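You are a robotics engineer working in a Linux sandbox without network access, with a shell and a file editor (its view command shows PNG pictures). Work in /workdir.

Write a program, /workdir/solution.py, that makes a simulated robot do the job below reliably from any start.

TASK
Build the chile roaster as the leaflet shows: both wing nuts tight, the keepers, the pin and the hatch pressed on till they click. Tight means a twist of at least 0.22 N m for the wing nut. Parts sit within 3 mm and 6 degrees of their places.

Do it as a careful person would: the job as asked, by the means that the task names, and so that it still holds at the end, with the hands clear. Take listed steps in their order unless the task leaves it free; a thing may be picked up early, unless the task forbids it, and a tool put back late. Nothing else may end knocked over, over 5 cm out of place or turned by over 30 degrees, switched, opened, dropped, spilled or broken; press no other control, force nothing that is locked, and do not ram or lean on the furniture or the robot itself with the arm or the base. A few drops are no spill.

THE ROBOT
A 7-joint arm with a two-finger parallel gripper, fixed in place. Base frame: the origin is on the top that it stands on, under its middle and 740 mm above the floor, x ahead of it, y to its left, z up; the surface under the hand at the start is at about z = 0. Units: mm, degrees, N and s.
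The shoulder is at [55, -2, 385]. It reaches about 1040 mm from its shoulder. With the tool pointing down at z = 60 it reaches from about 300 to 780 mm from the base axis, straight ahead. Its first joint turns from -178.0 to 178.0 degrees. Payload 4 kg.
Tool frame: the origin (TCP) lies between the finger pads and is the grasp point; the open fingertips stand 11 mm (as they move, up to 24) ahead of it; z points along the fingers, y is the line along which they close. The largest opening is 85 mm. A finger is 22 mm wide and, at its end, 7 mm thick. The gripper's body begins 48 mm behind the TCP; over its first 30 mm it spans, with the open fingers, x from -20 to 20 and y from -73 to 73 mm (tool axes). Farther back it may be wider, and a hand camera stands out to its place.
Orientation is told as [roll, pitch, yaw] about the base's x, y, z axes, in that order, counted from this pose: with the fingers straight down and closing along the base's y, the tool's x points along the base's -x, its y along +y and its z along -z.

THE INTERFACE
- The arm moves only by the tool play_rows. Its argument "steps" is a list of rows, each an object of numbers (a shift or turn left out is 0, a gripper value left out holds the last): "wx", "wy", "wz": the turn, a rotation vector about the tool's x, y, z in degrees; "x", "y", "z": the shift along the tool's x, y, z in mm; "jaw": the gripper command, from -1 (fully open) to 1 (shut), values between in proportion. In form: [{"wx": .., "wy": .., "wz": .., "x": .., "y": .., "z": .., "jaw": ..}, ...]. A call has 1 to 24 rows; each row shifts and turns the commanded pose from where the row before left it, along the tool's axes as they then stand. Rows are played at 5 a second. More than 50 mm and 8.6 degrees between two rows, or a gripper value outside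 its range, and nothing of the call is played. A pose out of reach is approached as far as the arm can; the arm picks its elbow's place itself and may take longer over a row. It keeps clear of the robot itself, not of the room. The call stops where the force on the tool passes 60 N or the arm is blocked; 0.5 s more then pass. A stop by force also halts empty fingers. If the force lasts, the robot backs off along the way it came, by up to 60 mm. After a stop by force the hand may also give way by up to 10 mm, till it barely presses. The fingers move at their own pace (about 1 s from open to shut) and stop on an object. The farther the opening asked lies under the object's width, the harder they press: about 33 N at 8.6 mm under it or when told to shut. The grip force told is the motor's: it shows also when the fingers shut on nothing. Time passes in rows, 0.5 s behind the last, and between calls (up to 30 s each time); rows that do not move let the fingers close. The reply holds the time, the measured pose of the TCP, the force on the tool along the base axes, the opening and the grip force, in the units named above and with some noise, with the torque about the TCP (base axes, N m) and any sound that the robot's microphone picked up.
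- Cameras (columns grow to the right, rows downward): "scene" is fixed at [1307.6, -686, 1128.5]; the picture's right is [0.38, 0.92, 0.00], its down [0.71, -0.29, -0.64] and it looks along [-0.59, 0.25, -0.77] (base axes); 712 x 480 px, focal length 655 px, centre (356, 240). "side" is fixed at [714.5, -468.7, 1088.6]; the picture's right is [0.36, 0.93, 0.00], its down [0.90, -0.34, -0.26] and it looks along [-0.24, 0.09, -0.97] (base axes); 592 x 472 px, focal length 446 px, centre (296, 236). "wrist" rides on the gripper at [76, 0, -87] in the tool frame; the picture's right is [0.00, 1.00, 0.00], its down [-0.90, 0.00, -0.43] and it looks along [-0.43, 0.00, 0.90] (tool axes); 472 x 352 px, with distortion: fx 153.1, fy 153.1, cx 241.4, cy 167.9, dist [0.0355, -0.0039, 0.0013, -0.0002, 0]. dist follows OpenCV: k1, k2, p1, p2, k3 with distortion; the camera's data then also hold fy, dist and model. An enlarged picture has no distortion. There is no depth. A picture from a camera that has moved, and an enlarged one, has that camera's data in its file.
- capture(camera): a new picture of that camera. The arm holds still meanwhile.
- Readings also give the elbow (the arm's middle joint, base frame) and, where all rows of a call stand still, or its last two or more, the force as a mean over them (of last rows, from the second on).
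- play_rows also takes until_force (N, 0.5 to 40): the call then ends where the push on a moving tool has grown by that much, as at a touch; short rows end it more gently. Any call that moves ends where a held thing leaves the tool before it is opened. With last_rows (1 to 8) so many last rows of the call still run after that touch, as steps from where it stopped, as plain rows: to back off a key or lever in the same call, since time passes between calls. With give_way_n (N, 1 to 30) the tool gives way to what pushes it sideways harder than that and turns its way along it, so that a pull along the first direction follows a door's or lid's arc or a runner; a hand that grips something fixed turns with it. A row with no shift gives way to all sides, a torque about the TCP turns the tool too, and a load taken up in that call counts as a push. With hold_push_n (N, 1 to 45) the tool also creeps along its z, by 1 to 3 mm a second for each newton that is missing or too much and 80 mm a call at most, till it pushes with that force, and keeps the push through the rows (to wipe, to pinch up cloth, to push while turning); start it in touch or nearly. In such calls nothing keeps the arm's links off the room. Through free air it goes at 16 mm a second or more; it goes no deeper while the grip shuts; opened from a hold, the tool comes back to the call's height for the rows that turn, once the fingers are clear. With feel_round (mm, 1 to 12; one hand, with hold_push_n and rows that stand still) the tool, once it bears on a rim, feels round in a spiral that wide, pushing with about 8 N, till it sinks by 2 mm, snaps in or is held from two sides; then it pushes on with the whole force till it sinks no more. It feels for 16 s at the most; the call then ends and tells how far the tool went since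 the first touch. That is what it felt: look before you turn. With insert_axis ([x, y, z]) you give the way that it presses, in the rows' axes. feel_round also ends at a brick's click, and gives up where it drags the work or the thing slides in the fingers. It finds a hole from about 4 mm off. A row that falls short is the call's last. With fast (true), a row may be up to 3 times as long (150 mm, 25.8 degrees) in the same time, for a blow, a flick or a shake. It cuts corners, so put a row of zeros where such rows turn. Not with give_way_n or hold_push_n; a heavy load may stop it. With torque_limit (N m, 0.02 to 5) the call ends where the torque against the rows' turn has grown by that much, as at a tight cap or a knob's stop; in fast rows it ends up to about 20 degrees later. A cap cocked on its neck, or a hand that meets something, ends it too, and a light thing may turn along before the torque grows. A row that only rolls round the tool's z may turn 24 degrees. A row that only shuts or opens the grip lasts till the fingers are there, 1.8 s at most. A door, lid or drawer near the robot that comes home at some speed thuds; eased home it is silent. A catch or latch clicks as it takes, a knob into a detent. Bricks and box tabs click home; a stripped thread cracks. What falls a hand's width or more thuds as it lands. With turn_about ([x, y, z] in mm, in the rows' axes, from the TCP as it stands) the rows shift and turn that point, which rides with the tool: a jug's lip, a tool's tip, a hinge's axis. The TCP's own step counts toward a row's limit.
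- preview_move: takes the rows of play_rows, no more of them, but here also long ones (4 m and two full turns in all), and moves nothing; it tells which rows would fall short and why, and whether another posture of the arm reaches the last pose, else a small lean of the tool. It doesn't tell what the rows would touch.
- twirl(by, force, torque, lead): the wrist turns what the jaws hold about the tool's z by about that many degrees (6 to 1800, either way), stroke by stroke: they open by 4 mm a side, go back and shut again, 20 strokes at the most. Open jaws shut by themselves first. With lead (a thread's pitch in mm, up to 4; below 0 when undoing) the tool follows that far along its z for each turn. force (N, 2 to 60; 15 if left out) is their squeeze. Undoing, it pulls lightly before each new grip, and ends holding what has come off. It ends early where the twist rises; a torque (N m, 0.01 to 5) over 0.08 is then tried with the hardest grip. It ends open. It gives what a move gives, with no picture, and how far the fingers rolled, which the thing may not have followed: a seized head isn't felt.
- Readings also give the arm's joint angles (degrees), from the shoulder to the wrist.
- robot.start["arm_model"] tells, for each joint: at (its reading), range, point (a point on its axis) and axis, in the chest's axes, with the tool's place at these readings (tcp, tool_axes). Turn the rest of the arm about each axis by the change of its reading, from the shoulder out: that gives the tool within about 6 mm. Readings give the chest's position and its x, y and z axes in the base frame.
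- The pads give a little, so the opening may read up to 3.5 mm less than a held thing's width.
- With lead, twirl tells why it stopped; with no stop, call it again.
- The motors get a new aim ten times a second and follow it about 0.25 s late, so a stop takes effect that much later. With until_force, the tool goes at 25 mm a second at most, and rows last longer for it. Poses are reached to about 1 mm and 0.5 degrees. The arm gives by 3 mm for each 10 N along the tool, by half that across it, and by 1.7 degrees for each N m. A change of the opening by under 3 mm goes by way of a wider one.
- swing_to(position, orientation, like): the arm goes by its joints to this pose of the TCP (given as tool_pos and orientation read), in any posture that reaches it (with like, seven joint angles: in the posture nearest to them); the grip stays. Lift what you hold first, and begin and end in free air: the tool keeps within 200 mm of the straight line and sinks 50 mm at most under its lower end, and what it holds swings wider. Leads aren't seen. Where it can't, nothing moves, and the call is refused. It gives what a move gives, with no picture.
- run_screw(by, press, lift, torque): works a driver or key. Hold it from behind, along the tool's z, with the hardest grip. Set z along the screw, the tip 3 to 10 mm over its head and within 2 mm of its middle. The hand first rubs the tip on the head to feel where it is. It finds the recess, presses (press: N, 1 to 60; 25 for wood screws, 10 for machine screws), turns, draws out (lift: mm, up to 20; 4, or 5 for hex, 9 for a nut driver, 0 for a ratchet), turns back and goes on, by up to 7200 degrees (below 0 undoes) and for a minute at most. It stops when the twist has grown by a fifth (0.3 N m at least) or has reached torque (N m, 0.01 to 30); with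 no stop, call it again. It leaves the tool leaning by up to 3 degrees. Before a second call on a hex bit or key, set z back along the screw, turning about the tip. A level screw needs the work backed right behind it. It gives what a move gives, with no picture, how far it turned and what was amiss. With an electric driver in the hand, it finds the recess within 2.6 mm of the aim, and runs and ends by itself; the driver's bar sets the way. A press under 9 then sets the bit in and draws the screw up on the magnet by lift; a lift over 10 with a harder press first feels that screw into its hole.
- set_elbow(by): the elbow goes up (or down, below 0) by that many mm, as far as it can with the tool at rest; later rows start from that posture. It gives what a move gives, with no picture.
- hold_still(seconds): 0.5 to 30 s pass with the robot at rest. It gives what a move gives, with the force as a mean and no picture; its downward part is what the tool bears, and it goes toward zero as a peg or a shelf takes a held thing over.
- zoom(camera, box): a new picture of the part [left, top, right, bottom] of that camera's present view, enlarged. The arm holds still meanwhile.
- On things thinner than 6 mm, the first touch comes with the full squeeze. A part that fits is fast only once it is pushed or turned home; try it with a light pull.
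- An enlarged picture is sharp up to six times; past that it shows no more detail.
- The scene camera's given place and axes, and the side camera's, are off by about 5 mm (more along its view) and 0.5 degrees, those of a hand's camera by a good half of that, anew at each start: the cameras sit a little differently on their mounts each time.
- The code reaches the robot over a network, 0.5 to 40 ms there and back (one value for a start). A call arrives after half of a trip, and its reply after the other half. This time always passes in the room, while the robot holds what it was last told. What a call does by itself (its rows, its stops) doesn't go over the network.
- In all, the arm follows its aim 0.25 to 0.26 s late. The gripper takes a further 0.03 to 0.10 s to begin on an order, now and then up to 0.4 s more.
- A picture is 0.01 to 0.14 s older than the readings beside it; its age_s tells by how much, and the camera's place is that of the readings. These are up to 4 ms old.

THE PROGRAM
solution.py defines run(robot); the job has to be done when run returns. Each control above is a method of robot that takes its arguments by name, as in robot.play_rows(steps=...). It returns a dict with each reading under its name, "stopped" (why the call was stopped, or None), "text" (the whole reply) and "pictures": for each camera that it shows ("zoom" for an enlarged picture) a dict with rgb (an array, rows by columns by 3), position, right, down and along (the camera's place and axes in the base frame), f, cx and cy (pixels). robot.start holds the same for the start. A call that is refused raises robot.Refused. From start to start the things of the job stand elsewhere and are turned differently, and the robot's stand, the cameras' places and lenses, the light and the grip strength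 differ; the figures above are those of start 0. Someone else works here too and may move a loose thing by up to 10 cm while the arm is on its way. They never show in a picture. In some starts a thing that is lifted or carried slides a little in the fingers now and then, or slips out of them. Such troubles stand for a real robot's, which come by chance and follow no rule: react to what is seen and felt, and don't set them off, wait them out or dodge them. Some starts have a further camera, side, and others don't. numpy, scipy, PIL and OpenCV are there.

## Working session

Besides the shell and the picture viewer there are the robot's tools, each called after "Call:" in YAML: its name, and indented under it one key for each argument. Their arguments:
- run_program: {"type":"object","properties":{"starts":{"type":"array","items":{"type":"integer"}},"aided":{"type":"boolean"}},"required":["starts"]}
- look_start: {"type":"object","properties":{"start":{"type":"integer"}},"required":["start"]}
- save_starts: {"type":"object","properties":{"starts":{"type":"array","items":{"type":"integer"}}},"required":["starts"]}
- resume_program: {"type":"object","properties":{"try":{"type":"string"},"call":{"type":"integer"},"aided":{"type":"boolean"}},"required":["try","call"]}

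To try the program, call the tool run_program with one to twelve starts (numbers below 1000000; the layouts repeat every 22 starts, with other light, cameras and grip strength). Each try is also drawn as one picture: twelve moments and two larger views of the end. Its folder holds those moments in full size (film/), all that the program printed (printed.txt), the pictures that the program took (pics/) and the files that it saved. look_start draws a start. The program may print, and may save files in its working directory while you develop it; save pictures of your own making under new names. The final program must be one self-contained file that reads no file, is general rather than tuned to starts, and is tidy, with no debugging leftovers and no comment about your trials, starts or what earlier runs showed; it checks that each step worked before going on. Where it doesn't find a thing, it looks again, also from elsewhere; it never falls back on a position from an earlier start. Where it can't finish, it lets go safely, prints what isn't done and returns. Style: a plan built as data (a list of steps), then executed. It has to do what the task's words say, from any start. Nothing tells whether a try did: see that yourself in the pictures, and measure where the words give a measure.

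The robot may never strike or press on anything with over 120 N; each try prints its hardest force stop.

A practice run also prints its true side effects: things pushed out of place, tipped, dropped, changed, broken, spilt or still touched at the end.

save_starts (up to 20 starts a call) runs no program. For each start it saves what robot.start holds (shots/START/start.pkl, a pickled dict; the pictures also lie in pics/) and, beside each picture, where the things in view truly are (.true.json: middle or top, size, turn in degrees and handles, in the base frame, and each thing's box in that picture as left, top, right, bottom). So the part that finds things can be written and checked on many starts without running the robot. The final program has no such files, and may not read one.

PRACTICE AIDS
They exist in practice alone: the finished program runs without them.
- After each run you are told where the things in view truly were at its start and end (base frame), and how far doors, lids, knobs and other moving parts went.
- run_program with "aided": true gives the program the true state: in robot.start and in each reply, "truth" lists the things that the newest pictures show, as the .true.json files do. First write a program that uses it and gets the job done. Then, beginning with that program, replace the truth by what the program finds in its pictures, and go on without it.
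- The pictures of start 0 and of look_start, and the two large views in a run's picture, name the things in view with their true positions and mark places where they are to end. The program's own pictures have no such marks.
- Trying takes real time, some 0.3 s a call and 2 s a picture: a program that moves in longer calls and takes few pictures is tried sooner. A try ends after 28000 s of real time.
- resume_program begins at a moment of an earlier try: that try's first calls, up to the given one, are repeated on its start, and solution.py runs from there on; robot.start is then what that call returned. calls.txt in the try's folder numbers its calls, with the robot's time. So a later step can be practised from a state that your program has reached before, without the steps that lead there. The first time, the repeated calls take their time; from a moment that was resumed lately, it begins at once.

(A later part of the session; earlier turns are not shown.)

```bash
cd /workdir; cat src/a_geometry.py src/b_models.py
```

```text
import functools
import heapq
import itertools
from dataclasses import dataclass, field

import cv2
import numpy as np
from scipy.spatial import ConvexHull
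from scipy.spatial.transform import Rotation

cv2.setNumThreads(1)

# ----------------------------------------------------------------------------
# Frames: a pose is a 4 x 4 matrix; lengths are in mm and angles in degrees.
# ----------------------------------------------------------------------------

X, Y, Z = np.eye(3)


def shift(*p):
    T = np.eye(4)
    T[:3, 3] = np.ravel(p)
    return T


def turn(axis, angle=1.0):
    T = np.eye(4)
    T[:3, :3] = cv2.Rodrigues(np.radians(np.asarray(axis, float) * angle))[0]
    return T


def turn_about(point, axis, angle=1.0):
    return shift(point) @ turn(axis, angle) @ shift(-np.asarray(point, float))


def inverse(T):
    U = np.eye(4)
    U[:3, :3] = T[:3, :3].T
    U[:3, 3] = -T[:3, :3].T @ T[:3, 3]
    return U


def apply(T, points):
    return np.asarray(points, float) @ T[:3, :3].T + T[:3, 3]


def rotvec(T):
    return Rotation.from_matrix(T[:3, :3]).as_rotvec(degrees=True)


def norm(v):
    return np.linalg.norm(v, axis=-1)


def unit(v):
    return v / np.maximum(norm(v), 1e-9)[..., None]


def angle_between(a, b):
    return np.degrees(np.arccos(np.clip(np.dot(unit(a), unit(b)), -1, 1)))


def wrap(angle):
    return (angle + 180) % 360 - 180


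def frame(y, z, origin=(0, 0, 0)):
    """The pose with this z axis and, as nearly as can be, this y axis."""
    T, z = shift(origin), unit(np.asarray(z, float))
    x = unit(np.cross(y, z))
    T[:3, :3] = np.c_[x, np.cross(z, x), z]
    return T


def placed(T, position):
    """The pose T, moved without turning to the given position."""
    return shift(np.asarray(position, float) - T[:3, 3]) @ T


def blend(A, B, t):
    """The pose a share t of the way from A to B."""
    return placed(A @ turn(rotvec(inverse(A) @ B), t), (1 - t) * A[:3, 3] + t * B[:3, 3])


def apart(A, B):
    """The distance and the angle between two poses."""
    return norm(A[:3, 3] - B[:3, 3]), norm(rotvec(inverse(A) @ B))


def thinned(poses, angle):
    """The fewest of these poses after the first that lie no more than this angle apart."""
    kept = [poses[0]]
    for pose, following in zip(poses[1:], poses[2:]):
        if apart(kept[-1], following)[1] > angle:
            kept.append(pose)
    return [*kept[1:], poses[-1]]


# ----------------------------------------------------------------------------
# Shapes: unions of convex pieces, with the edges that a camera can see.
# ----------------------------------------------------------------------------


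def box(x, y, z):
    return np.array(list(itertools.product(x, y, z)), float)


def prism(outline, axis, span):
    """A convex outline drawn out along the axis with this index."""
    return np.array([np.insert(np.array(p, float), axis, h) for h in span for p in outline])


def circle(radius, centre=(0, 0), n=16):
    a = (np.arange(n) + 0.5) * 2 * np.pi / n
    return np.c_[np.cos(a), np.sin(a)] * radius + centre


def lathe(profile, axis, centre=(0, 0), n=16):
    """A turned piece from (place along the axis, radius) pairs."""
    return np.vstack([prism(circle(r, centre, n), axis, [h]) for h, r in profile])


def rounded(half_x, half_y, radius):
    ring = circle(radius, n=24)
    return ring + np.sign(ring) * (half_x - radius, half_y - radius)


def mirrored(outline):
    return [(-a, b) for a, b in outline]


class Shape:
    """pieces: (material, corners) pairs; marks: (closed line, normal of its face) pairs."""

    def __init__(self, pieces, marks=(), step=2.5):
        self.pieces = pieces
        self.corners = np.vstack([corners for _, corners in pieces])
        self.low, self.high = self.corners.min(0), self.corners.max(0)
        self.middle, self.radius = (self.low + self.high) / 2, norm(self.high - self.low) / 2
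        self.marks, self.step = marks, step
        self.hulls = [ConvexHull(corners) for _, corners in pieces]
        planes = [np.unique(hull.equations.round(4) + 0.0, axis=0) for hull in self.hulls]
        self.planes = np.vstack(planes).astype(np.float32)
        self.first = np.cumsum([0] + [len(p) for p in planes[:-1]])

    def distance(self, points):
        """A lower bound of each point's distance from the shape, negative inside."""
        height = self.planes[:, :3] @ points.T.astype(np.float32) + self.planes[:, 3:]
        return np.maximum.reduceat(height, self.first).min(0)

    def hides(self, points, eye, slack=0.25):
        """Whether the shape lies between each point and the eye."""
        here = self.planes[:, :3] @ points.T.astype(np.float32) + self.planes[:, 3:] + slack
        there = self.planes[:, :3] @ eye.astype(np.float32)[:, None] + self.planes[:, 3:] + slack
        t = here / np.where(here == there, 1e-9, here - there)
        enter = np.where(here > 0, np.where(there > 0, 2, t), 0)
        leave = np.where((here <= 0) & (there > 0), t, 1)
        return (np.maximum.reduceat(enter, self.first) < np.minimum.reduceat(leave, self.first)).any(0)

    def edges(self):
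        """Samples along all edges: point, direction, both face normals, and whether sharp."""
        lines = []
        for hull in self.hulls:
            sharp_from = 25 if len(hull.points) < 24 else 60
            for face, others in enumerate(hull.neighbors):
                for k, other in enumerate(others):
                    n1, n2 = hull.equations[[face, other], :3]
                    if other > face and n1 @ n2 < 0.9995:
                        a, b = hull.points[np.delete(hull.simplices[face], k)]
                        lines.append((a, b, n1, n2, angle_between(n1, n2) > sharp_from))
        for line, normal in self.marks:
            lines += [(a, b, normal, normal, True) for a, b in zip(line, np.roll(line, 1, 0))]
        a, b, n1, n2, sharp = map(np.array, zip(*lines))
        count = np.maximum(1, norm(b - a) // self.step).astype(int)
        i = np.repeat(np.arange(len(a)), count)
        t = np.concatenate([(np.arange(n) + 0.5) / n for n in count])[:, None]
        P, D, n1, n2, sharp = a[i] + t * (b - a)[i], unit(b - a)[i], n1[i], n2[i], sharp[i]
        is_mark = (n1 == n2).all(1)
        side = np.cross(D, n1)
        inside = sum(self.distance(P + u * n1 + v * side) < 0 for u, v in circle(0.4, n=12))
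        seam = (inside == 6) & (np.sum(n1 * n2, 1) < 0.9) | (inside > 10)
        keep = is_mark | ~seam
        return P[keep], D[keep], n1[keep], n2[keep], sharp[keep]

    def skin(self):
        """Samples over the outer faces: point, normal and material."""
        rng, parts = np.random.default_rng(0), []
        cell = max(self.step, np.sqrt(sum(hull.area for hull in self.hulls) / 900))
        for (material, _), hull in zip(self.pieces, self.hulls):
            corners = hull.points[hull.simplices]
            area = norm(np.cross(corners[:, 1] - corners[:, 0], corners[:, 2] - corners[:, 0]))
            i = rng.choice(len(area), int(hull.area / cell ** 2) + 4, p=area / area.sum())
            P = np.einsum("nk,nkd->nd", rng.dirichlet((1, 1, 1), len(i)), corners[i])
            parts.append((P, hull.equations[i, :3], np.full(len(i), material)))
        P, N, material = (np.concatenate(column) for column in zip(*parts))
        keep = self.distance(P + 0.3 * N) > 0
        return P[keep], N[keep], material[keep]

    def cloud(self):
        """Points on corners and edges, where a first touch comes."""
        points = np.vstack([self.corners, self.edges[0]])
        return points[np.unique(points // (1.5 * self.step), axis=0, return_index=True)[1]]


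def gap(one, pose, other, other_pose, within):
    """The distance between two placed shapes, if it is under within."""
    if norm(apply(pose, one.middle) - apply(other_pose, other.middle)) > one.radius + other.radius + within:
        return within
    least, relative = within, inverse(other_pose) @ pose
    for a, b, T in ((one, other, relative), (other, one, inverse(relative))):
        points = apply(T, a.cloud)
        points = points[((points > b.low - within) & (points < b.high + within)).all(1)]
        if len(points):
            least = min(least, b.distance(points).min())
    return least


# ----------------------------------------------------------------------------
# The parts of the kit, what stands near them, and the robot's own outline.
# ----------------------------------------------------------------------------

PLATE_TOP = 14.0     # upper face of the base
STUD_X = 126.0       # studs, from the middle of the base
STUD_TOP = 31.5
FOOT_TOP = 19.0      # upper face of an upright's foot on the base
FORK_X = 93.0
FORK_TOP = 126.0
AXLE_Z = 110.0
HUB_X = 105.0        # inner face of the crank's hub on the axle
HOLE_X = 129.2       # the pin's hole in the axle
AXLE_END = 139.0


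def flat(outline, height):
    return prism(outline, 2, [height]), Z


def make_base():
    pieces = [("dark", prism(rounded(155, 70, 15), 2, (10.2, PLATE_TOP)))]
    for s in (-1, 1):
        pieces.append(("steel", lathe([(14, 2.9), (30.5, 2.9), (STUD_TOP, 2.1)], 2, (s * STUD_X, 0), 12)))
        pieces.append(("steel", lathe([(14, 2.9), (35.8, 2.9), (38.2, 2.1)], 2, (s * 64, 0), 12)))
        for t in (-1, 1):
            pieces.append(("steel", lathe([(14, 2.4), (19, 2.4), (22.3, 1.6)], 2, (s * 110, t * 30), 12)))
    return Shape(pieces, [flat(rounded(52.1, 18.1, 12.6), PLATE_TOP)], 4)


def make_upright():
    """Origin: under the stud's hole. The foot points along x."""
    plate = (-35.9, -30.1)
    leg = [(45, 4.8), (16.9, 87.3), (0, 87.3), (0, 82.8), (32.9, 4.8)]
    prong = [(16.9, 87.3), (16.9, 112), (8.3, 112), (4.7, 104), (4.7, 87.3)]
    pieces = [box((-35.9, 20), (-45, 45), (0, 4.8)), box(plate, (-35, 35), (4.8, 17.5)), box(plate, (-16.9, 16.9), (74, 92))]
    pieces += [prism(outline, 0, plate) for outline in (leg, mirrored(leg), prong, mirrored(prong))]
    holes = [flat(circle(r, centre), 4.8) for r, centre in ((3.6, (0, 0)), (3, (-16, 30)), (3, (-16, -30)))]
    return Shape([("red", piece) for piece in pieces], holes)


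def make_nut():
    wing = [(6.6, 3), (11.7, 4.1), (17.8, 12), (17.9, 20.5), (16.8, 22), (12, 22), (6.1, 12.3)]
    pieces = [lathe([(0, 7.6), (12.2, 6.4)], 2, n=20)] + [prism(w, 1, (-1.6, 1.6)) for w in (wing, mirrored(wing))]
    bore = [flat(circle(3.4), 12.2), (prism(circle(3.4), 2, [0]), -Z)]
    return Shape([("steel", piece) for piece in pieces], bore, 1.2)


def make_spreader():
    pieces = [box((-74.9, 74.9), (-26.9, 26.9), (13.9, 16))]
    pieces += [box((-74.9, 74.9), (s * 26.9, s * 24.8), (0, 13.9)) for s in (-1, 1)]
    holes = [circle(3.9, (s * 64, 0), 8) for s in (-1, 1)]
    holes += [circle(3, (12 * i, 14 * j), 8) for i in range(-4, 5) for j in (-1, 0, 1)]
    marks = [flat(hole, 16) for hole in holes] + [(prism(hole, 2, [13.9]), -Z) for hole in holes]
    return Shape([("tan", piece) for piece in pieces], marks, 3)


def make_drum():
    """Origin: the middle of the cage. The square end of the axle points along x."""
    hexagon = [(52.7 * np.cos(a), 52.7 * np.sin(a)) for a in np.radians(np.arange(0, 360, 60))]
    square = np.vstack([box((103, 135), (-4.1, 4.1), (-4.1, 4.1)), box([AXLE_END], (-3, 3), (-3, 3))])
    pieces = [("mesh", prism(hexagon, 0, (-65, 65))), ("steel", square)]
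    for s in (-1, 1):
        pieces.append(("steel", lathe([(s * 65, 7.9), (s * 88.7, 7.9)], 0)))
        pieces.append(("steel", lathe([(s * 88.7, 3.9), (s * 103.5, 3.9)], 0)))
    opening = [(-52.4, -19.1), (52.4, -19.1), (52.4, 19.1), (-52.4, 19.1)]
    return Shape(pieces, [flat(opening, 45.7), flat(circle(2.2, (HOLE_X, 0), 12), 4.1)], 3)


def make_crank():
    """Origin: the hub's inner face. The handle points along x and the arm hangs along -z."""
    bore = [(-5, -5), (5, -5), (5, 5), (-5, 5)]
    handle = [(14.8, 5.8), (22.2, 9.2), (59.2, 9.2), (64, 8.3), (65.5, 6.3)]
    return Shape([("dark", lathe([(0, 10.1), (1, 11.1), (14, 11.1), (15, 10.1)], 0, n=20)),
                  ("dark", box((9.9, 14.8), (-6.8, 6.8), (-56.7, -8))),
                  ("wood", lathe(handle, 0, (0, -50), 20))],
                 [(prism(bore, 0, [0]), -X), (prism(bore, 0, [15]), X)], 2)


def make_pin():
    """Origin: the tip. The head is up."""
    return Shape([("steel", lathe([(0, 1.1), (1.5, 1.7), (14, 1.7)], 2, n=12)),
                  ("gold", lathe([(14, 4.8), (15, 4.8), (17, 3.4)], 2)),
                  ("gold", lathe([(17, 3.4), (22.5, 3.4)], 2)),
                  ("gold", lathe([(22.5, 3.4), (26.2, 6.9), (35.7, 6.9), (37.2, 6)], 2, n=20))], step=1.2)


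def make_hatch():
    return Shape([("steel", box((-57.9, 57.9), (-23.7, 23.7), (6.8, 8.3))),
                  ("steel", box((-51, 51), (-18, 18), (0, 6.8))),
                  ("dark", lathe([(8.3, 4.9), (14, 4.9)], 2)),
                  ("wood", lathe([(14, 7), (16.2, 10), (28.2, 10), (30.1, 8.5)], 2, n=20))])


def make_holder():
    pieces = [box((-35, 35), (-45, 45), (0, 11)), box((-34.7, -21.2), (8.2, 31.8), (11, 92)),
              lathe([(-21.2, 4.2), (13.8, 4.2)], 0, (20, 80)), box((6.2, 23.8), (-38.9, -21.2), (11, 28)),
              box((22.5, 34.9), (8.4, 31.6), (11, 19.3))]
    return Shape([("wood", piece) for piece in pieces], [flat(circle(2.2, (15, -30), 12), 28)])


def make_leaflet():
    """Origin: the middle of the lower edge. The printed side faces -y."""
    lean = shift(0, 0, 2) @ turn(X, 60)
    panels = [(-200 + 101 * i, 8 + 87.5 * j) for i in range(4) for j in (1, 2)] + [(-200, 8)]
    frames = [[(x, y), (x + 101, y), (x + 101, y + 87.5), (x, y + 87.5)] for x, y in panels]
    frames.append([(-99, 8), (204, 8), (204, 95.5), (-99, 95.5)])
    marks = [(apply(lean, prism(np.array(frame) - (2, 0), 2, [0])), lean[:3, 2]) for frame in frames]
    return Shape([("paper", apply(lean, box((-210, 210), (0, 300), (-3, 0))))], marks, 8)


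def tip_reach(width):
    """How far the fingertips stand ahead of the TCP at this opening."""
    return -33.3 + np.sqrt(57.4 ** 2 - (width / 2 - 5.7) ** 2)


@functools.lru_cache(64)
def make_hand(width, whole=True):
    """The gripper in the tool frame at this opening; whole adds the wrist and the cameras."""
    y, z = width / 2, tip_reach(width)
    swing = np.arctan2(36.8, 44.0) - np.arctan2(y - 5.7, z + 33.3) - 0.12
    knuckle = (30.6 + 31.7 * np.cos(swing), -83.5 + 31.7 * np.sin(swing))
    inner, outer = (y + 7.5, z - 44.5), (y + 25.5, z - 51)

    def link(a, b, half):
        return np.vstack([circle(6.3, a, 8), circle(6.3, b, 8)]), half

    finger = [([(y, z), (y + 7, z), (y + 7, z - 37.5), (y, z - 37.5)], 11),
              ([(y + 7, z - 4), (y + 12, z - 7), (y + 14.5, z - 39), (y + 7, z - 39)], 7.5),
              link(inner, outer, 13.5), link((13.2, -77.5), inner, 19.5),
              link(knuckle, outer, 13.5), link((30.6, -83.5), knuckle, 10)]
    pieces = [prism(side, 0, (-half, half)) for outline, half in finger for side in (outline, mirrored(outline))]
    pieces.append(prism([(20, -63), (44, -86), (38, -104), *mirrored([(20, -63), (44, -86), (38, -104)])], 0, (-20, 20)))
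    if whole:
        pieces += [lathe([(-100, 38), (-140, 39), (-310, 44)], 2, n=12), box((62, 96), (-14, 14), (-114, -81)),
                   box((30, 74), (-46, 46), (-190, -140)), box((-53, -30), (-15, 15), (-124, -83))]
    return Shape([("dark", piece) for piece in pieces], step=4)


SHAPES = {
    "base": make_base(), "upright": make_upright(), "nut": make_nut(), "spreader": make_spreader(),
    "drum": make_drum(), "keeper": Shape([("gold", box((-7.6, 7.6), (-21.7, 21.7), (0, 17)))], step=1.5),
    "crank": make_crank(), "pin": make_pin(), "hatch": make_hatch(), "holder": make_holder(),
    "leaflet": make_leaflet(),
    "stand": Shape([("dark", box((-86, 123), (-131, 210), (70, 101))), ("steel", lathe([(0, 105), (70, 105)], 2)),
                    ("dark", lathe([(101, 44), (120, 44)], 2, (-53, 170))),
                    ("dark", lathe([(120, 26), (900, 26)], 2, (-53, 170))),
                    ("steel", lathe([(101, 48), (430, 48)], 2, (60, 0)))], step=8),
}
```

```bash
cd /workdir; cat src/c_vision.py src/d_arm.py
```

```text
# ----------------------------------------------------------------------------
# Fitting shapes to pictures by their edges.
# ----------------------------------------------------------------------------


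@dataclass
class Camera:
    """A camera's name and the correction of its given pose, in its own axes."""
    name: str
    doubt: tuple
    fix: np.ndarray = field(default_factory=lambda: np.eye(4))


class View:
    """One undistorted picture, with the things that may hide others in it."""

    def __init__(self, picture, camera, blockers=()):
        self.rgb = np.ascontiguousarray(picture["rgb"], np.uint8)
        self.given = shift(picture["position"])
        axes = np.array([picture[key] for key in ("right", "down", "along")]).T
        self.given[:3, :3] = Rotation.from_matrix(axes).as_matrix()
        self.f, self.centre = picture["f"], np.array([picture["cx"], picture["cy"]]) - 0.5
        self.size = np.array(self.rgb.shape[1::-1])
        self.camera, self.blockers = camera, list(blockers)

    @property
    def pose(self):
        return self.given @ self.camera.fix

    def project(self, points):
        """Pixels and depths of points."""
        P = apply(inverse(self.pose), points)
        depth = np.maximum(P[..., 2], 1.0)
        return P[..., :2] / depth[..., None] * self.f + self.centre, depth

    def lift(self, pixels, height):
        """The points at this height that the pixels show."""
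        pose = self.pose
        xy = (np.asarray(pixels, float) - self.centre) / self.f
        ray = xy @ pose[:3, :2].T + pose[:3, 2]
        return pose[:3, 3] + ray * ((height - pose[2, 3]) / np.minimum(ray[..., 2:], -0.05))

    def contains(self, pixels, margin=3):
        return ((pixels >= margin) & (pixels < self.size - margin)).all(-1)

    def unblocked(self, points, others=()):
        """Which points nothing hides; others are further (shape, pose) pairs."""
        eye, free = self.pose[:3, 3], np.ones(len(points), bool)
        ray = unit(points - eye)
        for shape, pose in [*self.blockers, *others]:
            near = free & (norm(np.cross(ray, apply(pose, shape.middle) - eye)) < shape.radius)
            if near.any():
                back = inverse(pose)
                free[near] = ~shape.hides(apply(back, points[near]), apply(back, eye))
        return free

    def outline(self, shape, pose, others=(), most=450):
        """The shape's visible edge samples: points and directions in its own frame."""
        P, D, n1, n2, sharp = shape.edges
        eye = apply(inverse(pose), self.pose[:3, 3])
        front1, front2 = np.sum((eye - P) * n1, 1) > 0, np.sum((eye - P) * n2, 1) > 0
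        i = np.flatnonzero((front1 != front2) | (sharp & front1))
        i = i[self.contains(self.project(apply(pose, P[i]))[0])]
        i = i[norm(np.cross(D[i], unit(P[i] - eye))) > 0.25]
        if len(i) > most:
            i = i[np.linspace(0, len(i) - 1, most).astype(int)]
        i = i[self.unblocked(apply(pose, P[i]), [(shape, pose), *others])]
        return P[i], D[i], front1[i] != front2[i]

    def normals(self, points, directions):
        """Pixels and depths of edge samples, with their unit normals in the picture."""
        pixels, depth = self.project(points)
        along = unit(self.project(points + 0.1 * directions)[0] - pixels)
        return pixels, depth, np.c_[-along[:, 1], along[:, 0]]

    def steps(self, pixels, normals, reach, keep=5):
        """Offsets and strengths of the clearest changes of colour along each normal."""
        stride = max(1.0, reach / 24)
        offsets = np.arange(-int(reach / stride) - 2, int(reach / stride) + 3) * stride
        image = cv2.GaussianBlur(np.sqrt(self.rgb.astype(np.float32) + 12), (0, 0), 0.6 * stride)
        line = 0
        for side in (-2.0, -1.0, 0.0, 1.0, 2.0):
            start = pixels + side * np.c_[normals[:, 1], -normals[:, 0]]
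            grid = (start[:, None] + offsets[:, None] * normals[:, None]).astype(np.float32)
            line = line + cv2.remap(image, grid, None, cv2.INTER_LINEAR, borderMode=cv2.BORDER_REPLICATE) / 5
        slope = norm(line[:, 2:] - line[:, :-2])
        before, here, after = slope[:, :-2], slope[:, 1:-1], slope[:, 2:]
        strength = np.where((here > before) & (here >= after), here - 0.7 * np.median(slope, 1)[:, None], 0)
        place = offsets[2:-2] + stride * (after - before) / np.maximum(4 * here - 2 * before - 2 * after, 1e-6)
        best = np.argsort(-strength, 1)[:, :keep]
        return np.take_along_axis(place, best, 1), np.maximum(np.take_along_axis(strength, best, 1), 0)


@dataclass(eq=False)
class Body:
    """A shape at a pose. doubt: how far it may be off, as turns and shifts in the given axes.

    riders are further (shape, pose in the body's frame) pairs that go along with it.
    """
    shape: Shape
    pose: np.ndarray
    doubt: tuple = (0.01, 0.01, 10, 10, 10, 0.01)
    axes: np.ndarray = field(default_factory=lambda: np.eye(3))
    riders: tuple = ()
    support: float = 0.0
    samples: int = 0

    @property
    def parts(self):
        return [(self.shape, self.pose), *((shape, self.pose @ pose) for shape, pose in self.riders)]


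def match(view, body, others, reach):
    """Pairs the body's visible edge samples with candidate edges in the picture."""
    parts, lines = body.parts, []
    for i, (shape, pose) in enumerate(parts):
        P, D, rim = view.outline(shape, pose, [*others, *parts[:i], *parts[i + 1:]])
        lines.append((apply(pose, P), D @ pose[:3, :3].T, rim))
    points, directions, rim = (np.concatenate(column) for column in zip(*lines))
    if len(points) < 6:
        return None
    P, (pixels, depth, normals) = apply(inverse(body.pose), points), view.normals(points, directions)
    offsets, strength = view.steps(pixels, normals, max(4.0, reach * view.f / depth.mean()))
    trust = strength ** 2 / (strength ** 2 + 0.35 ** 2) * (0.4 + 0.6 * strength / (strength.max(1)[:, None] + 1e-6))
    return P, normals, np.sum(pixels * normals, 1)[:, None] + offsets, trust * np.where(rim, 1, 0.6)[:, None]


def residuals(view, body, matched, spread):
    """Each sample's miss of its edge in mm, its weight, and how the miss grows as the point moves."""
    P, normals, targets, trust = matched
    points, pose = apply(body.pose, P), view.pose
    pixels, depth = view.project(points)
    scale = depth / view.f
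    misses = (np.sum(pixels * normals, 1)[:, None] - targets) * scale[:, None]
    width = np.hypot(spread, 0.7 * scale)
    odds = trust * np.exp(-0.5 * (misses / width[:, None]) ** 2)
    total = odds.sum(1)
    miss = (odds * misses).sum(1) / (total + 1e-9)
    weight = total / (total + 0.25) / width ** 2
    if body.shape.radius < 45:    # the size of a small thing in a picture doesn't tell its distance
        pixels = view.project(apply(body.pose, body.shape.middle))[0]
    slant = np.sum((pixels - view.centre) * normals, 1) / view.f
    return points, miss, weight, np.c_[normals, -slant] @ pose[:3, :3].T, width


def fit(bodies, views, others=(), cameras=(), reach=6.0):
    """Moves the bodies, and corrects the cameras, until the edges lie on those in the views."""
    unknowns = [*bodies, *cameras]
    prior = 1 / np.concatenate([np.array(u.doubt, float) for u in unknowns]) ** 2
    moved = np.zeros(len(prior))
    stages = [r for r in (reach, reach / 2, reach / 4) if r > 1.6] + [1.2, 0.8]
    for stage in stages:
        pairs = [(view, b, match(view, body, [p for o in bodies if o is not body for p in o.parts] + list(others), stage))
                 for view in views for b, body in enumerate(bodies)]
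        pairs = [pair for pair in pairs if pair[2] is not None]
        for spread in np.array([0.55, 0.5, 0.42, 0.35, 0.3, 0.25]) * stage:
            H, g = np.diag(prior), prior * moved
            for view, b, matched in pairs:
                body = bodies[b]
                points, miss, weight, grow, _ = residuals(view, body, matched, spread)
                J = np.zeros((len(miss), len(prior)))
                lever = np.radians(np.cross(points - apply(body.pose, body.shape.middle), grow))
                J[:, 6 * b:6 * b + 6] = np.c_[lever @ body.axes, grow @ body.axes]
                for c, camera in enumerate(cameras, len(bodies)):
                    if camera is view.camera:
                        pose = view.pose
                        lever = np.radians(np.cross(points - pose[:3, 3], grow))
                        J[:, 6 * c:6 * c + 6] = -np.c_[lever @ pose[:3, :3], grow @ pose[:3, :3]]
                weight = weight * min(1, 40 / len(miss)) ** 0.5
                H, g = H + J.T @ (J * weight[:, None]), g + J.T @ (miss * weight)
            step = -np.linalg.solve(H, g)
            moved += step
            for body, (w, v) in zip(bodies, step.reshape(-1, 2, 3)):
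                middle = apply(body.pose, body.shape.middle)
                body.pose = shift(body.axes @ v) @ turn_about(middle, body.axes @ w) @ body.pose
            for camera, (w, v) in zip(cameras, step.reshape(-1, 2, 3)[len(bodies):]):
                camera.fix = camera.fix @ shift(v) @ turn(w)
    for b, body in enumerate(bodies):
        hits = [residuals(view, body, matched, 0.35) for view, k, matched in pairs if k == b]
        hits = np.concatenate([weight * width ** 2 for _, _, weight, _, width in hits] or [np.zeros(0)])
        body.samples, body.support = len(hits), float(np.mean(hits > 0.35)) if len(hits) else 0.0


# ----------------------------------------------------------------------------
# The arm: its postures, and the robot's controls told in poses.
# ----------------------------------------------------------------------------

SHOULDER = np.array([60.0, 0.0, 385.0])
UPPER_ARM, FOREARM, WRIST = 420.8, 314.4, 309.5
DOWN = np.diag([-1.0, 1.0, -1.0, 1.0])
LINKS = [Shape([("steel", lathe([(start, 52), (length + 40, 52)], 2, n=8))], step=20)
         for start, length in ((0, UPPER_ARM), (-40, FOREARM))]
MAST_AZIMUTH = 84    # the upper arm keeps to this side of the mast on the stand


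class Setback(Exception):
    """Something didn't go as planned; the step may be tried again."""


def link_poses(q):
    """The poses of the upper arm, the forearm and the tool at these joint angles."""
    upper = shift(SHOULDER) @ turn(Z, q[0]) @ turn(Y, q[1])
    fore = upper @ shift(0, 0, UPPER_ARM) @ turn(Z, -q[2]) @ turn(Y, q[3])
    wrist = fore @ shift(0, 0, FOREARM) @ turn(Z, -q[4]) @ turn(Y, q[5])
    return upper, fore, wrist @ turn(Z, 180 - q[6]) @ shift(0, 0, WRIST)


def posture(tool):
    """Joint angles that reach this pose with the elbow as high as the mast allows, or None."""
    reach = apply(tool, (0, 0, -WRIST)) - SHOULDER
    span, line = norm(reach), unit(reach)
    if not 255 < span < 724 or norm(reach[:2]) < 200:
        return None
    along = (UPPER_ARM ** 2 - FOREARM ** 2 + span ** 2) / (2 * span)
    up = np.sqrt(UPPER_ARM ** 2 - along ** 2) * unit(Z - line * line[2])
    for swivel in range(0, 61, 6):
        elbow = along * line + apply(turn(line, swivel), up)
        q1, q2 = np.degrees(np.arctan2(elbow[1], elbow[0])), angle_between(elbow, Z)
        if q1 < MAST_AZIMUTH:
            break
    else:
        return None
    upper = turn(Z, q1) @ turn(Y, q2)
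    fore = (reach - elbow) @ upper[:3, :3]
    q3, q4 = np.degrees(np.arctan2(-fore[1], fore[0])), angle_between(fore, Z)
    M = inverse(upper @ turn(Z, -q3) @ turn(Y, q4)) @ tool
    q5, q6 = -np.degrees(np.arctan2(M[1, 2], M[0, 2])), angle_between(M[:3, 2], Z)
    q7 = -np.degrees(np.arctan2(-M[2, 1], M[2, 0]))
    if abs(q5) > 110:
        q5, q6, q7 = wrap(q5 + 180), -q6, wrap(q7 + 180)
    return np.array([q1, q2, q3, q4, q5, q6, q7]) if abs(q6) < 112 and abs(q7) < 166 else None


def roll(q):
    """How far the hand is rolled from the forearm."""
    return q[6] + q[4] * np.cos(np.radians(q[5]))


def jaw_for(width):
    return float(np.clip(1 - width / 42.5, -1, 1))


class Arm:
    """pose is the measured pose of the tool and aim the commanded one."""

    def __init__(self, robot):
        self.robot = robot
        self.take(robot.start)

    def take(self, reply, aim=None):
        self.reply, self.stopped = reply, reply["stopped"]
        self.pose = shift(reply["tool_pos"])
        self.pose[:3, :3] = Rotation.from_euler("xyz", reply["orientation"], degrees=True).as_matrix() @ DOWN[:3, :3]
        self.aim = self.pose if aim is None or self.stopped else aim
        self.joints, self.width = np.array(reply["joint angles"]), reply["width"]
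        self.force = np.array(reply.get("mean force", reply["ft_force"]))
        self.torque = np.array(reply["wrist_torque"])

    def follow(self, poses, rest=0, widths=(), **options):
        """Plays one row to each pose, the first ones with these openings; returns whether none was stopped."""
        poses, rows = [self.aim, *poses] + [poses[-1]] * rest, []
        for before, after in zip(poses, poses[1:]):
            step = inverse(before) @ after
            rows.append(dict(zip(("x", "y", "z", "wx", "wy", "wz"), np.r_[step[:3, 3], rotvec(step)].round(4).tolist())))
        for row, width in zip(rows, widths):
            row["jaw"] = jaw_for(width)
        for first in range(0, len(rows), 24):
            self.take(self.robot.play_rows(steps=rows[first:first + 24], **options), poses[:first + 25][-1])
            if self.stopped:
                return False
        return True

    def line(self, goal, stride=35.0, rest=0, **options):
        distance, angle = apart(self.aim, goal)
        count = int(max(distance / stride, angle / 8.2)) + 1
        return self.follow([blend(self.aim, goal, (i + 1) / count) for i in range(count)], rest, **options)

    def move(self, goal, stride=35.0, rest=0, **options):
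        """A straight move that is expected to meet nothing."""
        if not self.line(goal, stride, rest, **options):
            raise Setback(f"a move was stopped ({self.stopped})")

    def swing(self, goal, like):
        orientation = Rotation.from_matrix((goal @ DOWN)[:3, :3]).as_euler("xyz", degrees=True)
        try:
            self.take(self.robot.swing_to(position=goal[:3, 3].tolist(), orientation=orientation.tolist(),
                                          like=like.tolist()), goal)
        except self.robot.Refused:
            return False
        if self.stopped:
            raise Setback(f"a swing was stopped ({self.stopped})")
        return True

    def open(self, width):
        self.take(self.robot.play_rows(steps=[{"jaw": jaw_for(width)}]), self.aim)

    def shut(self):
        self.open(0)

    def press(self, way, force, rows=5, **options):
        """Pushes along way with this force."""
        axis = (way @ self.aim[:3, :3]).tolist()
        self.take(self.robot.play_rows(steps=[{"z": 0}] * rows, hold_push_n=force, insert_axis=axis, **options))

    def links(self):
        return list(zip(LINKS, link_poses(self.joints)))
```

```bash
cd /workdir; cat src/e_cell.py src/f_grips.py src/g_eyes.py
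```

```text
# ----------------------------------------------------------------------------
# The work cell: where things are, what is free, and how the hand gets about.
# ----------------------------------------------------------------------------


@dataclass(eq=False)
class Thing:
    kind: str
    pose: np.ndarray
    fitted: bool = False

    @property
    def shape(self):
        return SHAPES[self.kind]

    @property
    def middle(self):
        return apply(self.pose, self.shape.middle)

    @property
    def corners(self):
        return apply(self.pose, self.shape.corners)


def lowest(shapes):
    return min(apply(pose, shape.corners)[:, 2].min() for shape, pose in shapes)


def hand_at(width, whole=True):
    return make_hand(int(np.clip(round(width), 0, 85)), whole)


class Cell:
    """held is the thing in the fingers and in_hand its pose in the tool frame."""

    def __init__(self, robot):
        self.robot, self.arm = robot, Arm(robot)
        self.things = [Thing("stand", np.eye(4))]
        self.held, self.in_hand = None, None

    def every(self, kind):
        return [thing for thing in self.things if thing.kind == kind]

    def one(self, kind):
        return self.every(kind)[0]

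    def moving(self, tool):
        """The shapes that go along with the tool."""
        shapes = [(hand_at(self.arm.width), tool)]
        return shapes + [(self.held.shape, tool @ self.in_hand)] if self.held else shapes

    def room(self, shapes, within, skip=()):
        """How near these shapes come to anything on the table, if nearer than within."""
        for thing in self.things:
            if thing is not self.held and thing not in skip:
                for shape, pose in shapes:
                    within = gap(shape, pose, thing.shape, thing.pose, within)
                    if within <= 0:
                        return within
        return within

    def arm_is_free(self, q):
        """Whether the forearm meets nothing and the elbow stays in front of the leaflet's back."""
        fore = link_poses(q)[1]
        for leaflet in self.every("leaflet"):
            elbow, shoulder = apply(inverse(leaflet.pose), [fore[:3, 3], SHOULDER])
            if elbow[1] > max(shoulder[1] + 60, 110):
                return False
        return lowest([(LINKS[1], fore)]) > 20 and self.room([(LINKS[1], fore)], 12) >= 12

    def can_reach(self, tool):
        q = posture(tool)
        return q is not None and self.arm_is_free(q)

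    def line_is_free(self, start, goal):
        """Whether a straight move keeps clear; at its ends it may be as near to things as they are."""
        distance, angle = apart(start, goal)
        ends = [self.room(self.moving(end), 12) for end in (start, goal)]
        for t in np.linspace(0, 1, int(distance / 15 + angle / 8) + 3)[1:-1]:
            margin = min(12, ends[0] + 0.05 * t * distance, ends[1] + 0.05 * (1 - t) * distance) - 1
            shapes = self.moving(blend(start, goal, t))
            if self.room(shapes, 12) < margin or lowest(shapes) < -1:
                return False
        return True

    def above(self, tool, level):
        """A pose within reach from which this one is a free straight move, with all over this level."""
        rise = max(0.0, level - lowest(self.moving(tool)))
        if rise == 0 and self.room(self.moving(tool), 22) >= 22:
            return tool
        outward = unit((tool[:3, 3] - SHOULDER) * (1, 1, 0))
        back = -tool[:3, 2] * (1, 1, 0)
        aside = np.cross(Z, outward)
        for offset in (0 * X, rise * back, 40 * outward, -40 * outward, 90 * outward, -90 * outward,
                       -60 * aside, 60 * aside, 90 * (outward - aside), -160 * outward, 160 * outward):
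            top = shift(offset + rise * Z) @ tool
            if self.can_reach(top) and self.room(self.moving(top), 22) >= 22 and self.line_is_free(tool, top):
                return top
        return None

    def swing_is_free(self, path):
        for q in path:
            shapes = self.moving(link_poses(q)[2])
            if lowest(shapes) < 30 or self.room(shapes, 18) < 18 or not self.arm_is_free(q):
                return False
        return True

    def travel(self, goal, rest=2):
        """Takes the tool to the goal: straight if that is near and free, else up, across and down."""
        arm = self.arm
        distance, angle = apart(arm.pose, goal)
        if distance < 170 and angle < 125 and abs(arm.joints[2]) < 40 and self.line_is_free(arm.pose, goal):
            path = [arm.joints] + [posture(blend(arm.pose, goal, t)) for t in (0.25, 0.5, 0.75, 1)]
            if all(q is not None for q in path) and np.abs(np.diff([roll(q) for q in path])).max() < 75:
                return arm.move(goal, rest=rest)
        for level in range(135 if distance > 150 else 55, 420, 40):
            here, there = self.above(arm.pose, level), self.above(goal, level)
            if here is None or there is None or posture(there) is None:
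                continue
            first, last = posture(here), posture(there)
            if first is None or abs(first[6] - arm.joints[6]) > 90 or here is arm.pose:
                first = arm.joints
            if self.swing_is_free(np.linspace(first, last, int(np.abs(last - first).max() / 5) + 2)):
                break
        else:
            raise Setback("there is no free way for the arm")
        if here is not arm.pose:
            arm.move(here)
        first = arm.joints
        for q in np.linspace(first, last, int(abs(last[0] - first[0]) / 50) + 2)[1:]:
            if not arm.swing(link_poses(q)[2], q):
                for step in np.linspace(first, q, int(np.abs(q - first).max() / 25) + 2)[1:]:
                    arm.move(link_poses(step)[2])
            first = q
        arm.move(goal, rest=rest)


# ----------------------------------------------------------------------------
# Grips, and the search for a grip that suits both where a part is and where it goes.
# ----------------------------------------------------------------------------

STAND_OFF = 70.0     # the hand comes in along its fingers from this far
REGRIP_COST = 9.0


@dataclass(eq=False)
class Grip:
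    """pose: the tool in the part's frame. Only a grip that is exact serves to fit the part."""
    pose: np.ndarray
    width: float
    spare: float
    cost: float
    exact: bool


def grips(centre, across, toward, width, depths, leans=range(-165, 181, 15), cost=0.0, spare=(22, 10), exact=True):
    """Grips that close along across, with the fingertips each of the depths past the centre."""
    for side, lean, (i, depth), (j, extra) in itertools.product((1, -1), leans, enumerate(depths), enumerate(spare)):
        z = apply(turn(across, lean), toward)
        pose = frame(side * np.asarray(across), z, centre + z * (depth - tip_reach(width)))
        yield Grip(pose, width, min(extra, 85 - width), cost + 0.6 * i + 0.8 * j, exact)


def around(axis, first, step):
    return [apply(turn(axis, angle), first) for angle in np.arange(0, 180, step)]


def make_grips():
    upper = range(-75, 76, 15)
    return {
        "upright": [*grips((-33, 0, 85), X, -Z, 5.8, (14,), upper, spare=(30, 14)),
                    *grips((-33, 0, 100), Y, -Z, 33.8, (10,), upper, 1.5, exact=False)],
        "nut": [*grips((0, 0, 8), Y, -Z, 14, (5, 1, -3), upper),
                *grips((0, 0, 16), X, -Z, 35.6, (10, 5), upper, 0.5)],
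        "spreader": [grip for x in (0, -16, 16) for grip in grips((x, 0, 9), Y, -Z, 53.8, (6, 2, -2), upper, abs(x) / 30)],
        "drum": [grip for s in (-1, 1) for grip in grips((s * 58.7, 0, 45.7), X, -Z, 12.6, (26, 16), (0, -10, 10, -20, 20), spare=(20, 10))],
        "keeper": [*grips((0, 0, 10), Y, -Z, 43.4, (7, 3, -1), upper), *grips((0, 0, 10), X, -Z, 15.2, (7, 3, -1), upper, 0.5)],
        "crank": [*grips((10, 0, 0), Y, -Z, 22.2, (9, 5))],
        "pin": [grip for across in around(Z, X, 22.5) for grip in grips((0, 0, 31), across, -Z, 13.8, (7, 4))],
        "hatch": [grip for across in around(Z, X, 22.5) for grip in grips((0, 0, 22), across, -Z, 20, (10, 6, 2), upper)],
    }


GRIPS = make_grips()


@dataclass(eq=False)
class Station:
    """A pose of a part, the way that it is brought there and from how far."""
    pose: np.ndarray
    way: np.ndarray = field(default_factory=lambda: -Z)
    stroke: float = 25.0
    cost: float = 0.0


def awkwardness(cell, thing, station, grip):
    """How tight or strained it is to hold the thing at the station with this grip; None if it can't be."""
    tool = station.pose @ grip.pose
    shut, opened = hand_at(grip.width + 1), hand_at(grip.width + grip.spare)
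    if lowest([(shut, tool), (opened, tool)]) < 1.4:
        return None
    back, lifted = tool @ shift(0, 0, -STAND_OFF), shift(-station.way * (station.stroke + 15)) @ tool
    postures = [posture(pose) for pose in (tool, back, lifted)]
    if any(q is None or abs(q[6] - postures[0][6]) > 70 for q in postures):
        return None
    if thing.kind != "drum" and gap(shut, grip.pose, thing.shape, np.eye(4), 1) < -0.2:
        return None
    shapes = [(opened, blend(tool, back, t)) for t in (0, 0.25, 0.5, 1)] + [(shut, blend(tool, lifted, t)) for t in (0, 0.5, 1)]
    room = cell.room(shapes, 10, [thing])
    if room < 1.5 or not all(cell.arm_is_free(q) for q in postures[:2]):
        return None
    q = postures[0]
    return (10 - room) ** 2 / 25 + max(0, abs(q[6]) - 135) / 25 + max(0, 28 - q[3]) / 20 + abs(q[2]) / 50


def find_route(cell, thing, start, stops, goals):
    """The first grip of the easiest way from start to one of the goals, and the station it leads to."""
    family = GRIPS[thing.kind]
    fingers = np.array([grip.pose[:3, 2] for grip in family])
    order = itertools.count()

    @functools.cache
    def leaning(station):
        lean = np.degrees(np.arccos(np.clip(-fingers @ station.pose[2, :3], -1, 1)))
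        return np.where(lean < (92 if station in goals else 66), (lean / 32) ** 2 + station.cost, np.inf)

    def visit(cost, node, station, grip, path):
        if cost < np.inf:
            heapq.heappush(queue, (cost, next(order), False, node, station, grip, path))

    queue, done = [], set()
    heapq.heappush(queue, (0.0, next(order), True, start, None, None, ()))
    while queue:
        cost, _, checked, node, station, grip, path = heapq.heappop(queue)
        if node in done:
            continue
        if not checked:
            extra = awkwardness(cell, thing, station, grip)
            if extra is not None:
                heapq.heappush(queue, (cost + extra, next(order), True, node, station, grip, path))
            continue
        done.add(node)
        if node in goals:
            return (*path, node)[1:3]
        if node is grip:
            for other in stops + goals * grip.exact:
                visit(cost + leaning(other)[family.index(grip)] + REGRIP_COST * (other in stops), other, other, grip, (*path, grip))
        else:
            for other, lean in zip(family, leaning(node)):
                visit(cost + lean + other.cost, other, node, other, (*path, node))
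    raise Setback(f"no grip leads the {thing.kind} to its place")


# ----------------------------------------------------------------------------
# Looking: enlarged pictures of things, and their poses from these.
# ----------------------------------------------------------------------------

ON_TABLE = (0.3, 0.3, 8, 6, 6, 0.2)
IN_FINGERS = (3, 8, 3, 1.2, 0.6, 3)
ON_ASSEMBLY = (0.3, 0.3, 0.5, 0.6, 0.6, 0.4)


class Eyes:
    def __init__(self, cell):
        self.cell, self.arm = cell, cell.arm
        pictures = cell.robot.start["pictures"]
        self.cameras = {name: Camera(name, (0.3, 0.3, 0.3, 3, 3, 4) if name == "wrist" else (0.6, 0.6, 0.6, 5, 5, 8))
                        for name in pictures}
        self.whole = {name: View(pictures[name], self.cameras[name]) for name in pictures}
        self.mount = inverse(self.arm.pose) @ self.whole["wrist"].given
        self.fixed = [name for name in pictures if name != "wrist"]

    def prospect(self, name, tool=None):
        """The whole view that a camera would have, with what of the robot stands in it."""
        view, tool = self.whole[name], self.arm.pose if tool is None else tool
        view.blockers = [(hand_at(self.arm.width, name != "wrist"), tool)]
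        if name == "wrist":
            view.given = tool @ self.mount
        else:
            view.blockers += self.arm.links()
        return view

    def zoom(self, name, points, margin=8.0):
        """An enlarged picture that holds these points and a margin of so many mm."""
        whole = self.prospect(name)
        pixels, depth = whole.project(points)
        low, high = np.clip([pixels.min(0), pixels.max(0)], 0, whole.size)
        share = np.clip(((high - low + 2 * margin * whole.f / np.median(depth)) / whole.size).max(), 1 / 6, 1)
        size = share * whole.size
        corner = np.clip((low + high - size) / 2, 0, whole.size - size)
        reply = self.cell.robot.zoom(camera=name, box=np.r_[corner, corner + size].round().astype(int).tolist())
        return View(reply["pictures"]["zoom"], self.cameras[name], whole.blockers)

    def scenery(self, *but):
        return [(thing.shape, thing.pose) for thing in self.cell.things if thing not in but]

    def share_seen(self, name, thing, tool=None):
        """How much of the thing's outline the camera has in plain sight."""
        view = self.prospect(name, tool)
        points = apply(thing.pose, thing.shape.cloud[::4])
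        return np.mean(view.contains(view.project(points)[0]) & view.unblocked(points, self.scenery(thing)))

    def viewpoint(self, thing, distance, lean=0, roll=None):
        """The handiest pose from which the hand's camera sees the thing from this distance."""
        options = []
        outward = unit((thing.middle - SHOULDER) * (1, 1, 0))
        for tilt, spin in itertools.product((0, 20, 40, 55, -20), range(-150, 151, 30) if roll is None else [roll]):
            tool = turn(np.cross(outward, Z), tilt + lean) @ frame(np.cross(outward, Z), -Z) @ turn(Z, spin)
            tool = placed(tool, thing.middle - apply(tool, apply(self.mount, (0, -0.12 * distance, distance))))
            q = posture(tool)
            if q is not None:
                steep = angle_between(apply(tool, self.mount[:3, 3]) - thing.middle, Z)
                options.append((np.abs(q - self.arm.joints).max() / 60 + (steep / 35) ** 2, tool))
        for _, tool in sorted(options, key=lambda option: option[0]):
            shapes = self.cell.moving(tool)
            if lowest(shapes) > 40 and self.cell.room(shapes, 25) >= 25 and self.cell.can_reach(tool):
                if self.share_seen("wrist", thing, tool) > 0.6:
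                    return tool
        return None

    def refit(self, thing, views, doubt=ON_TABLE, axes=np.eye(3), reach=8.0):
        body = Body(thing.shape, thing.pose, doubt, axes)
        fit([body], views, self.scenery(thing), reach=reach)
        trace(thing.kind, [body], views, [thing.pose])
        return body

    def calibrate(self):
        """Corrects all cameras by views of the base from several sides."""
        base, views = self.cell.one("base"), []
        rolls = (-110, 0, 110) if self.arm.joints[6] < 0 else (110, 0, -110)
        for roll, distance in zip(rolls, (300, 260, 300)):
            tool = self.viewpoint(base, distance, roll=-roll)
            if tool is not None:
                self.cell.travel(tool)
                views.append(self.zoom("wrist", base.corners, 15))
        body = Body(base.shape, base.pose, (0.02, 0.02, 3, 8, 8, 0.05))
        fit([body], views, self.scenery(base), [self.cameras["wrist"]], 12)
        trace("calibrate", [body], views, [base.pose])
        base.pose = body.pose
        for name in self.fixed:
            self.align(name, [base], [self.zoom(name, base.corners, 25)], 16)

    def align(self, name, things, views, reach):
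        """Corrects a fixed camera by things whose places are known."""
        bodies = [Body(thing.shape, thing.pose, (1e-3,) * 6) for thing in things]
        fit(bodies, views, self.scenery(*things), [self.cameras[name]], reach)
        trace("align " + name, bodies, views, [thing.pose for thing in things])

    def close_ups(self, thing):
        """Pictures of the thing from the hand, and from each fixed camera that sees it well."""
        return [self.zoom(name, thing.corners) for name in self.cameras
                if name == "wrist" or self.share_seen(name, thing) > 0.25]

    def refit_build(self, views, but=None):
        """Finds the base again, with all that is fitted on it; returns how well that lies on the pictures."""
        base = self.cell.one("base")
        build = [thing for thing in self.cell.things if thing.fitted]
        riders = [(thing.shape, inverse(base.pose) @ thing.pose) for thing in build if thing not in (base, but)]
        body = Body(base.shape, base.pose, (0.01, 0.01, 1, 4, 4, 0.01), riders=riders)
        fit([body], views, self.scenery(*(thing for thing in build if thing is not but)), reach=6)
        trace("build", [body], views, [base.pose])
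        if body.support > 0.45:
            change = body.pose @ inverse(base.pose)
            for thing in build:
                thing.pose = change @ thing.pose
        return body.support

    def come_to_see(self, thing):
        """Moves the hand, by a little if that will do, to where its camera sees the thing from near."""
        cell, here = self.cell, self.arm.pose
        over = thing.corners[:, 2].max() - lowest(cell.moving(here))
        options = []
        for x, y, z in itertools.product((0, -35, 35, -70), (0, -30, 30), (14, 45)):
            move = (over + z) * Z + (here[:3, :2] @ (x, y)) * (1, 1, 0)
            if norm(here[:2, 3] + move[:2] - thing.middle[:2]) < 110:
                options.append((norm(move) / 400 - self.share_seen("wrist", thing, shift(move) @ here), shift(move) @ here))
        for cost, tool in sorted(options, key=lambda option: option[0]):
            if cost < -0.45 and cell.can_reach(tool) and cell.room(cell.moving(tool), 4) >= 4 and cell.line_is_free(here, tool):
                return self.arm.move(tool, rest=2)
        for distance in (180, 230, 300):
            tool = self.viewpoint(thing, distance)
            if tool is not None:
                return cell.travel(tool)
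        raise Setback(f"there is no place from which to see the {thing.kind}")
```

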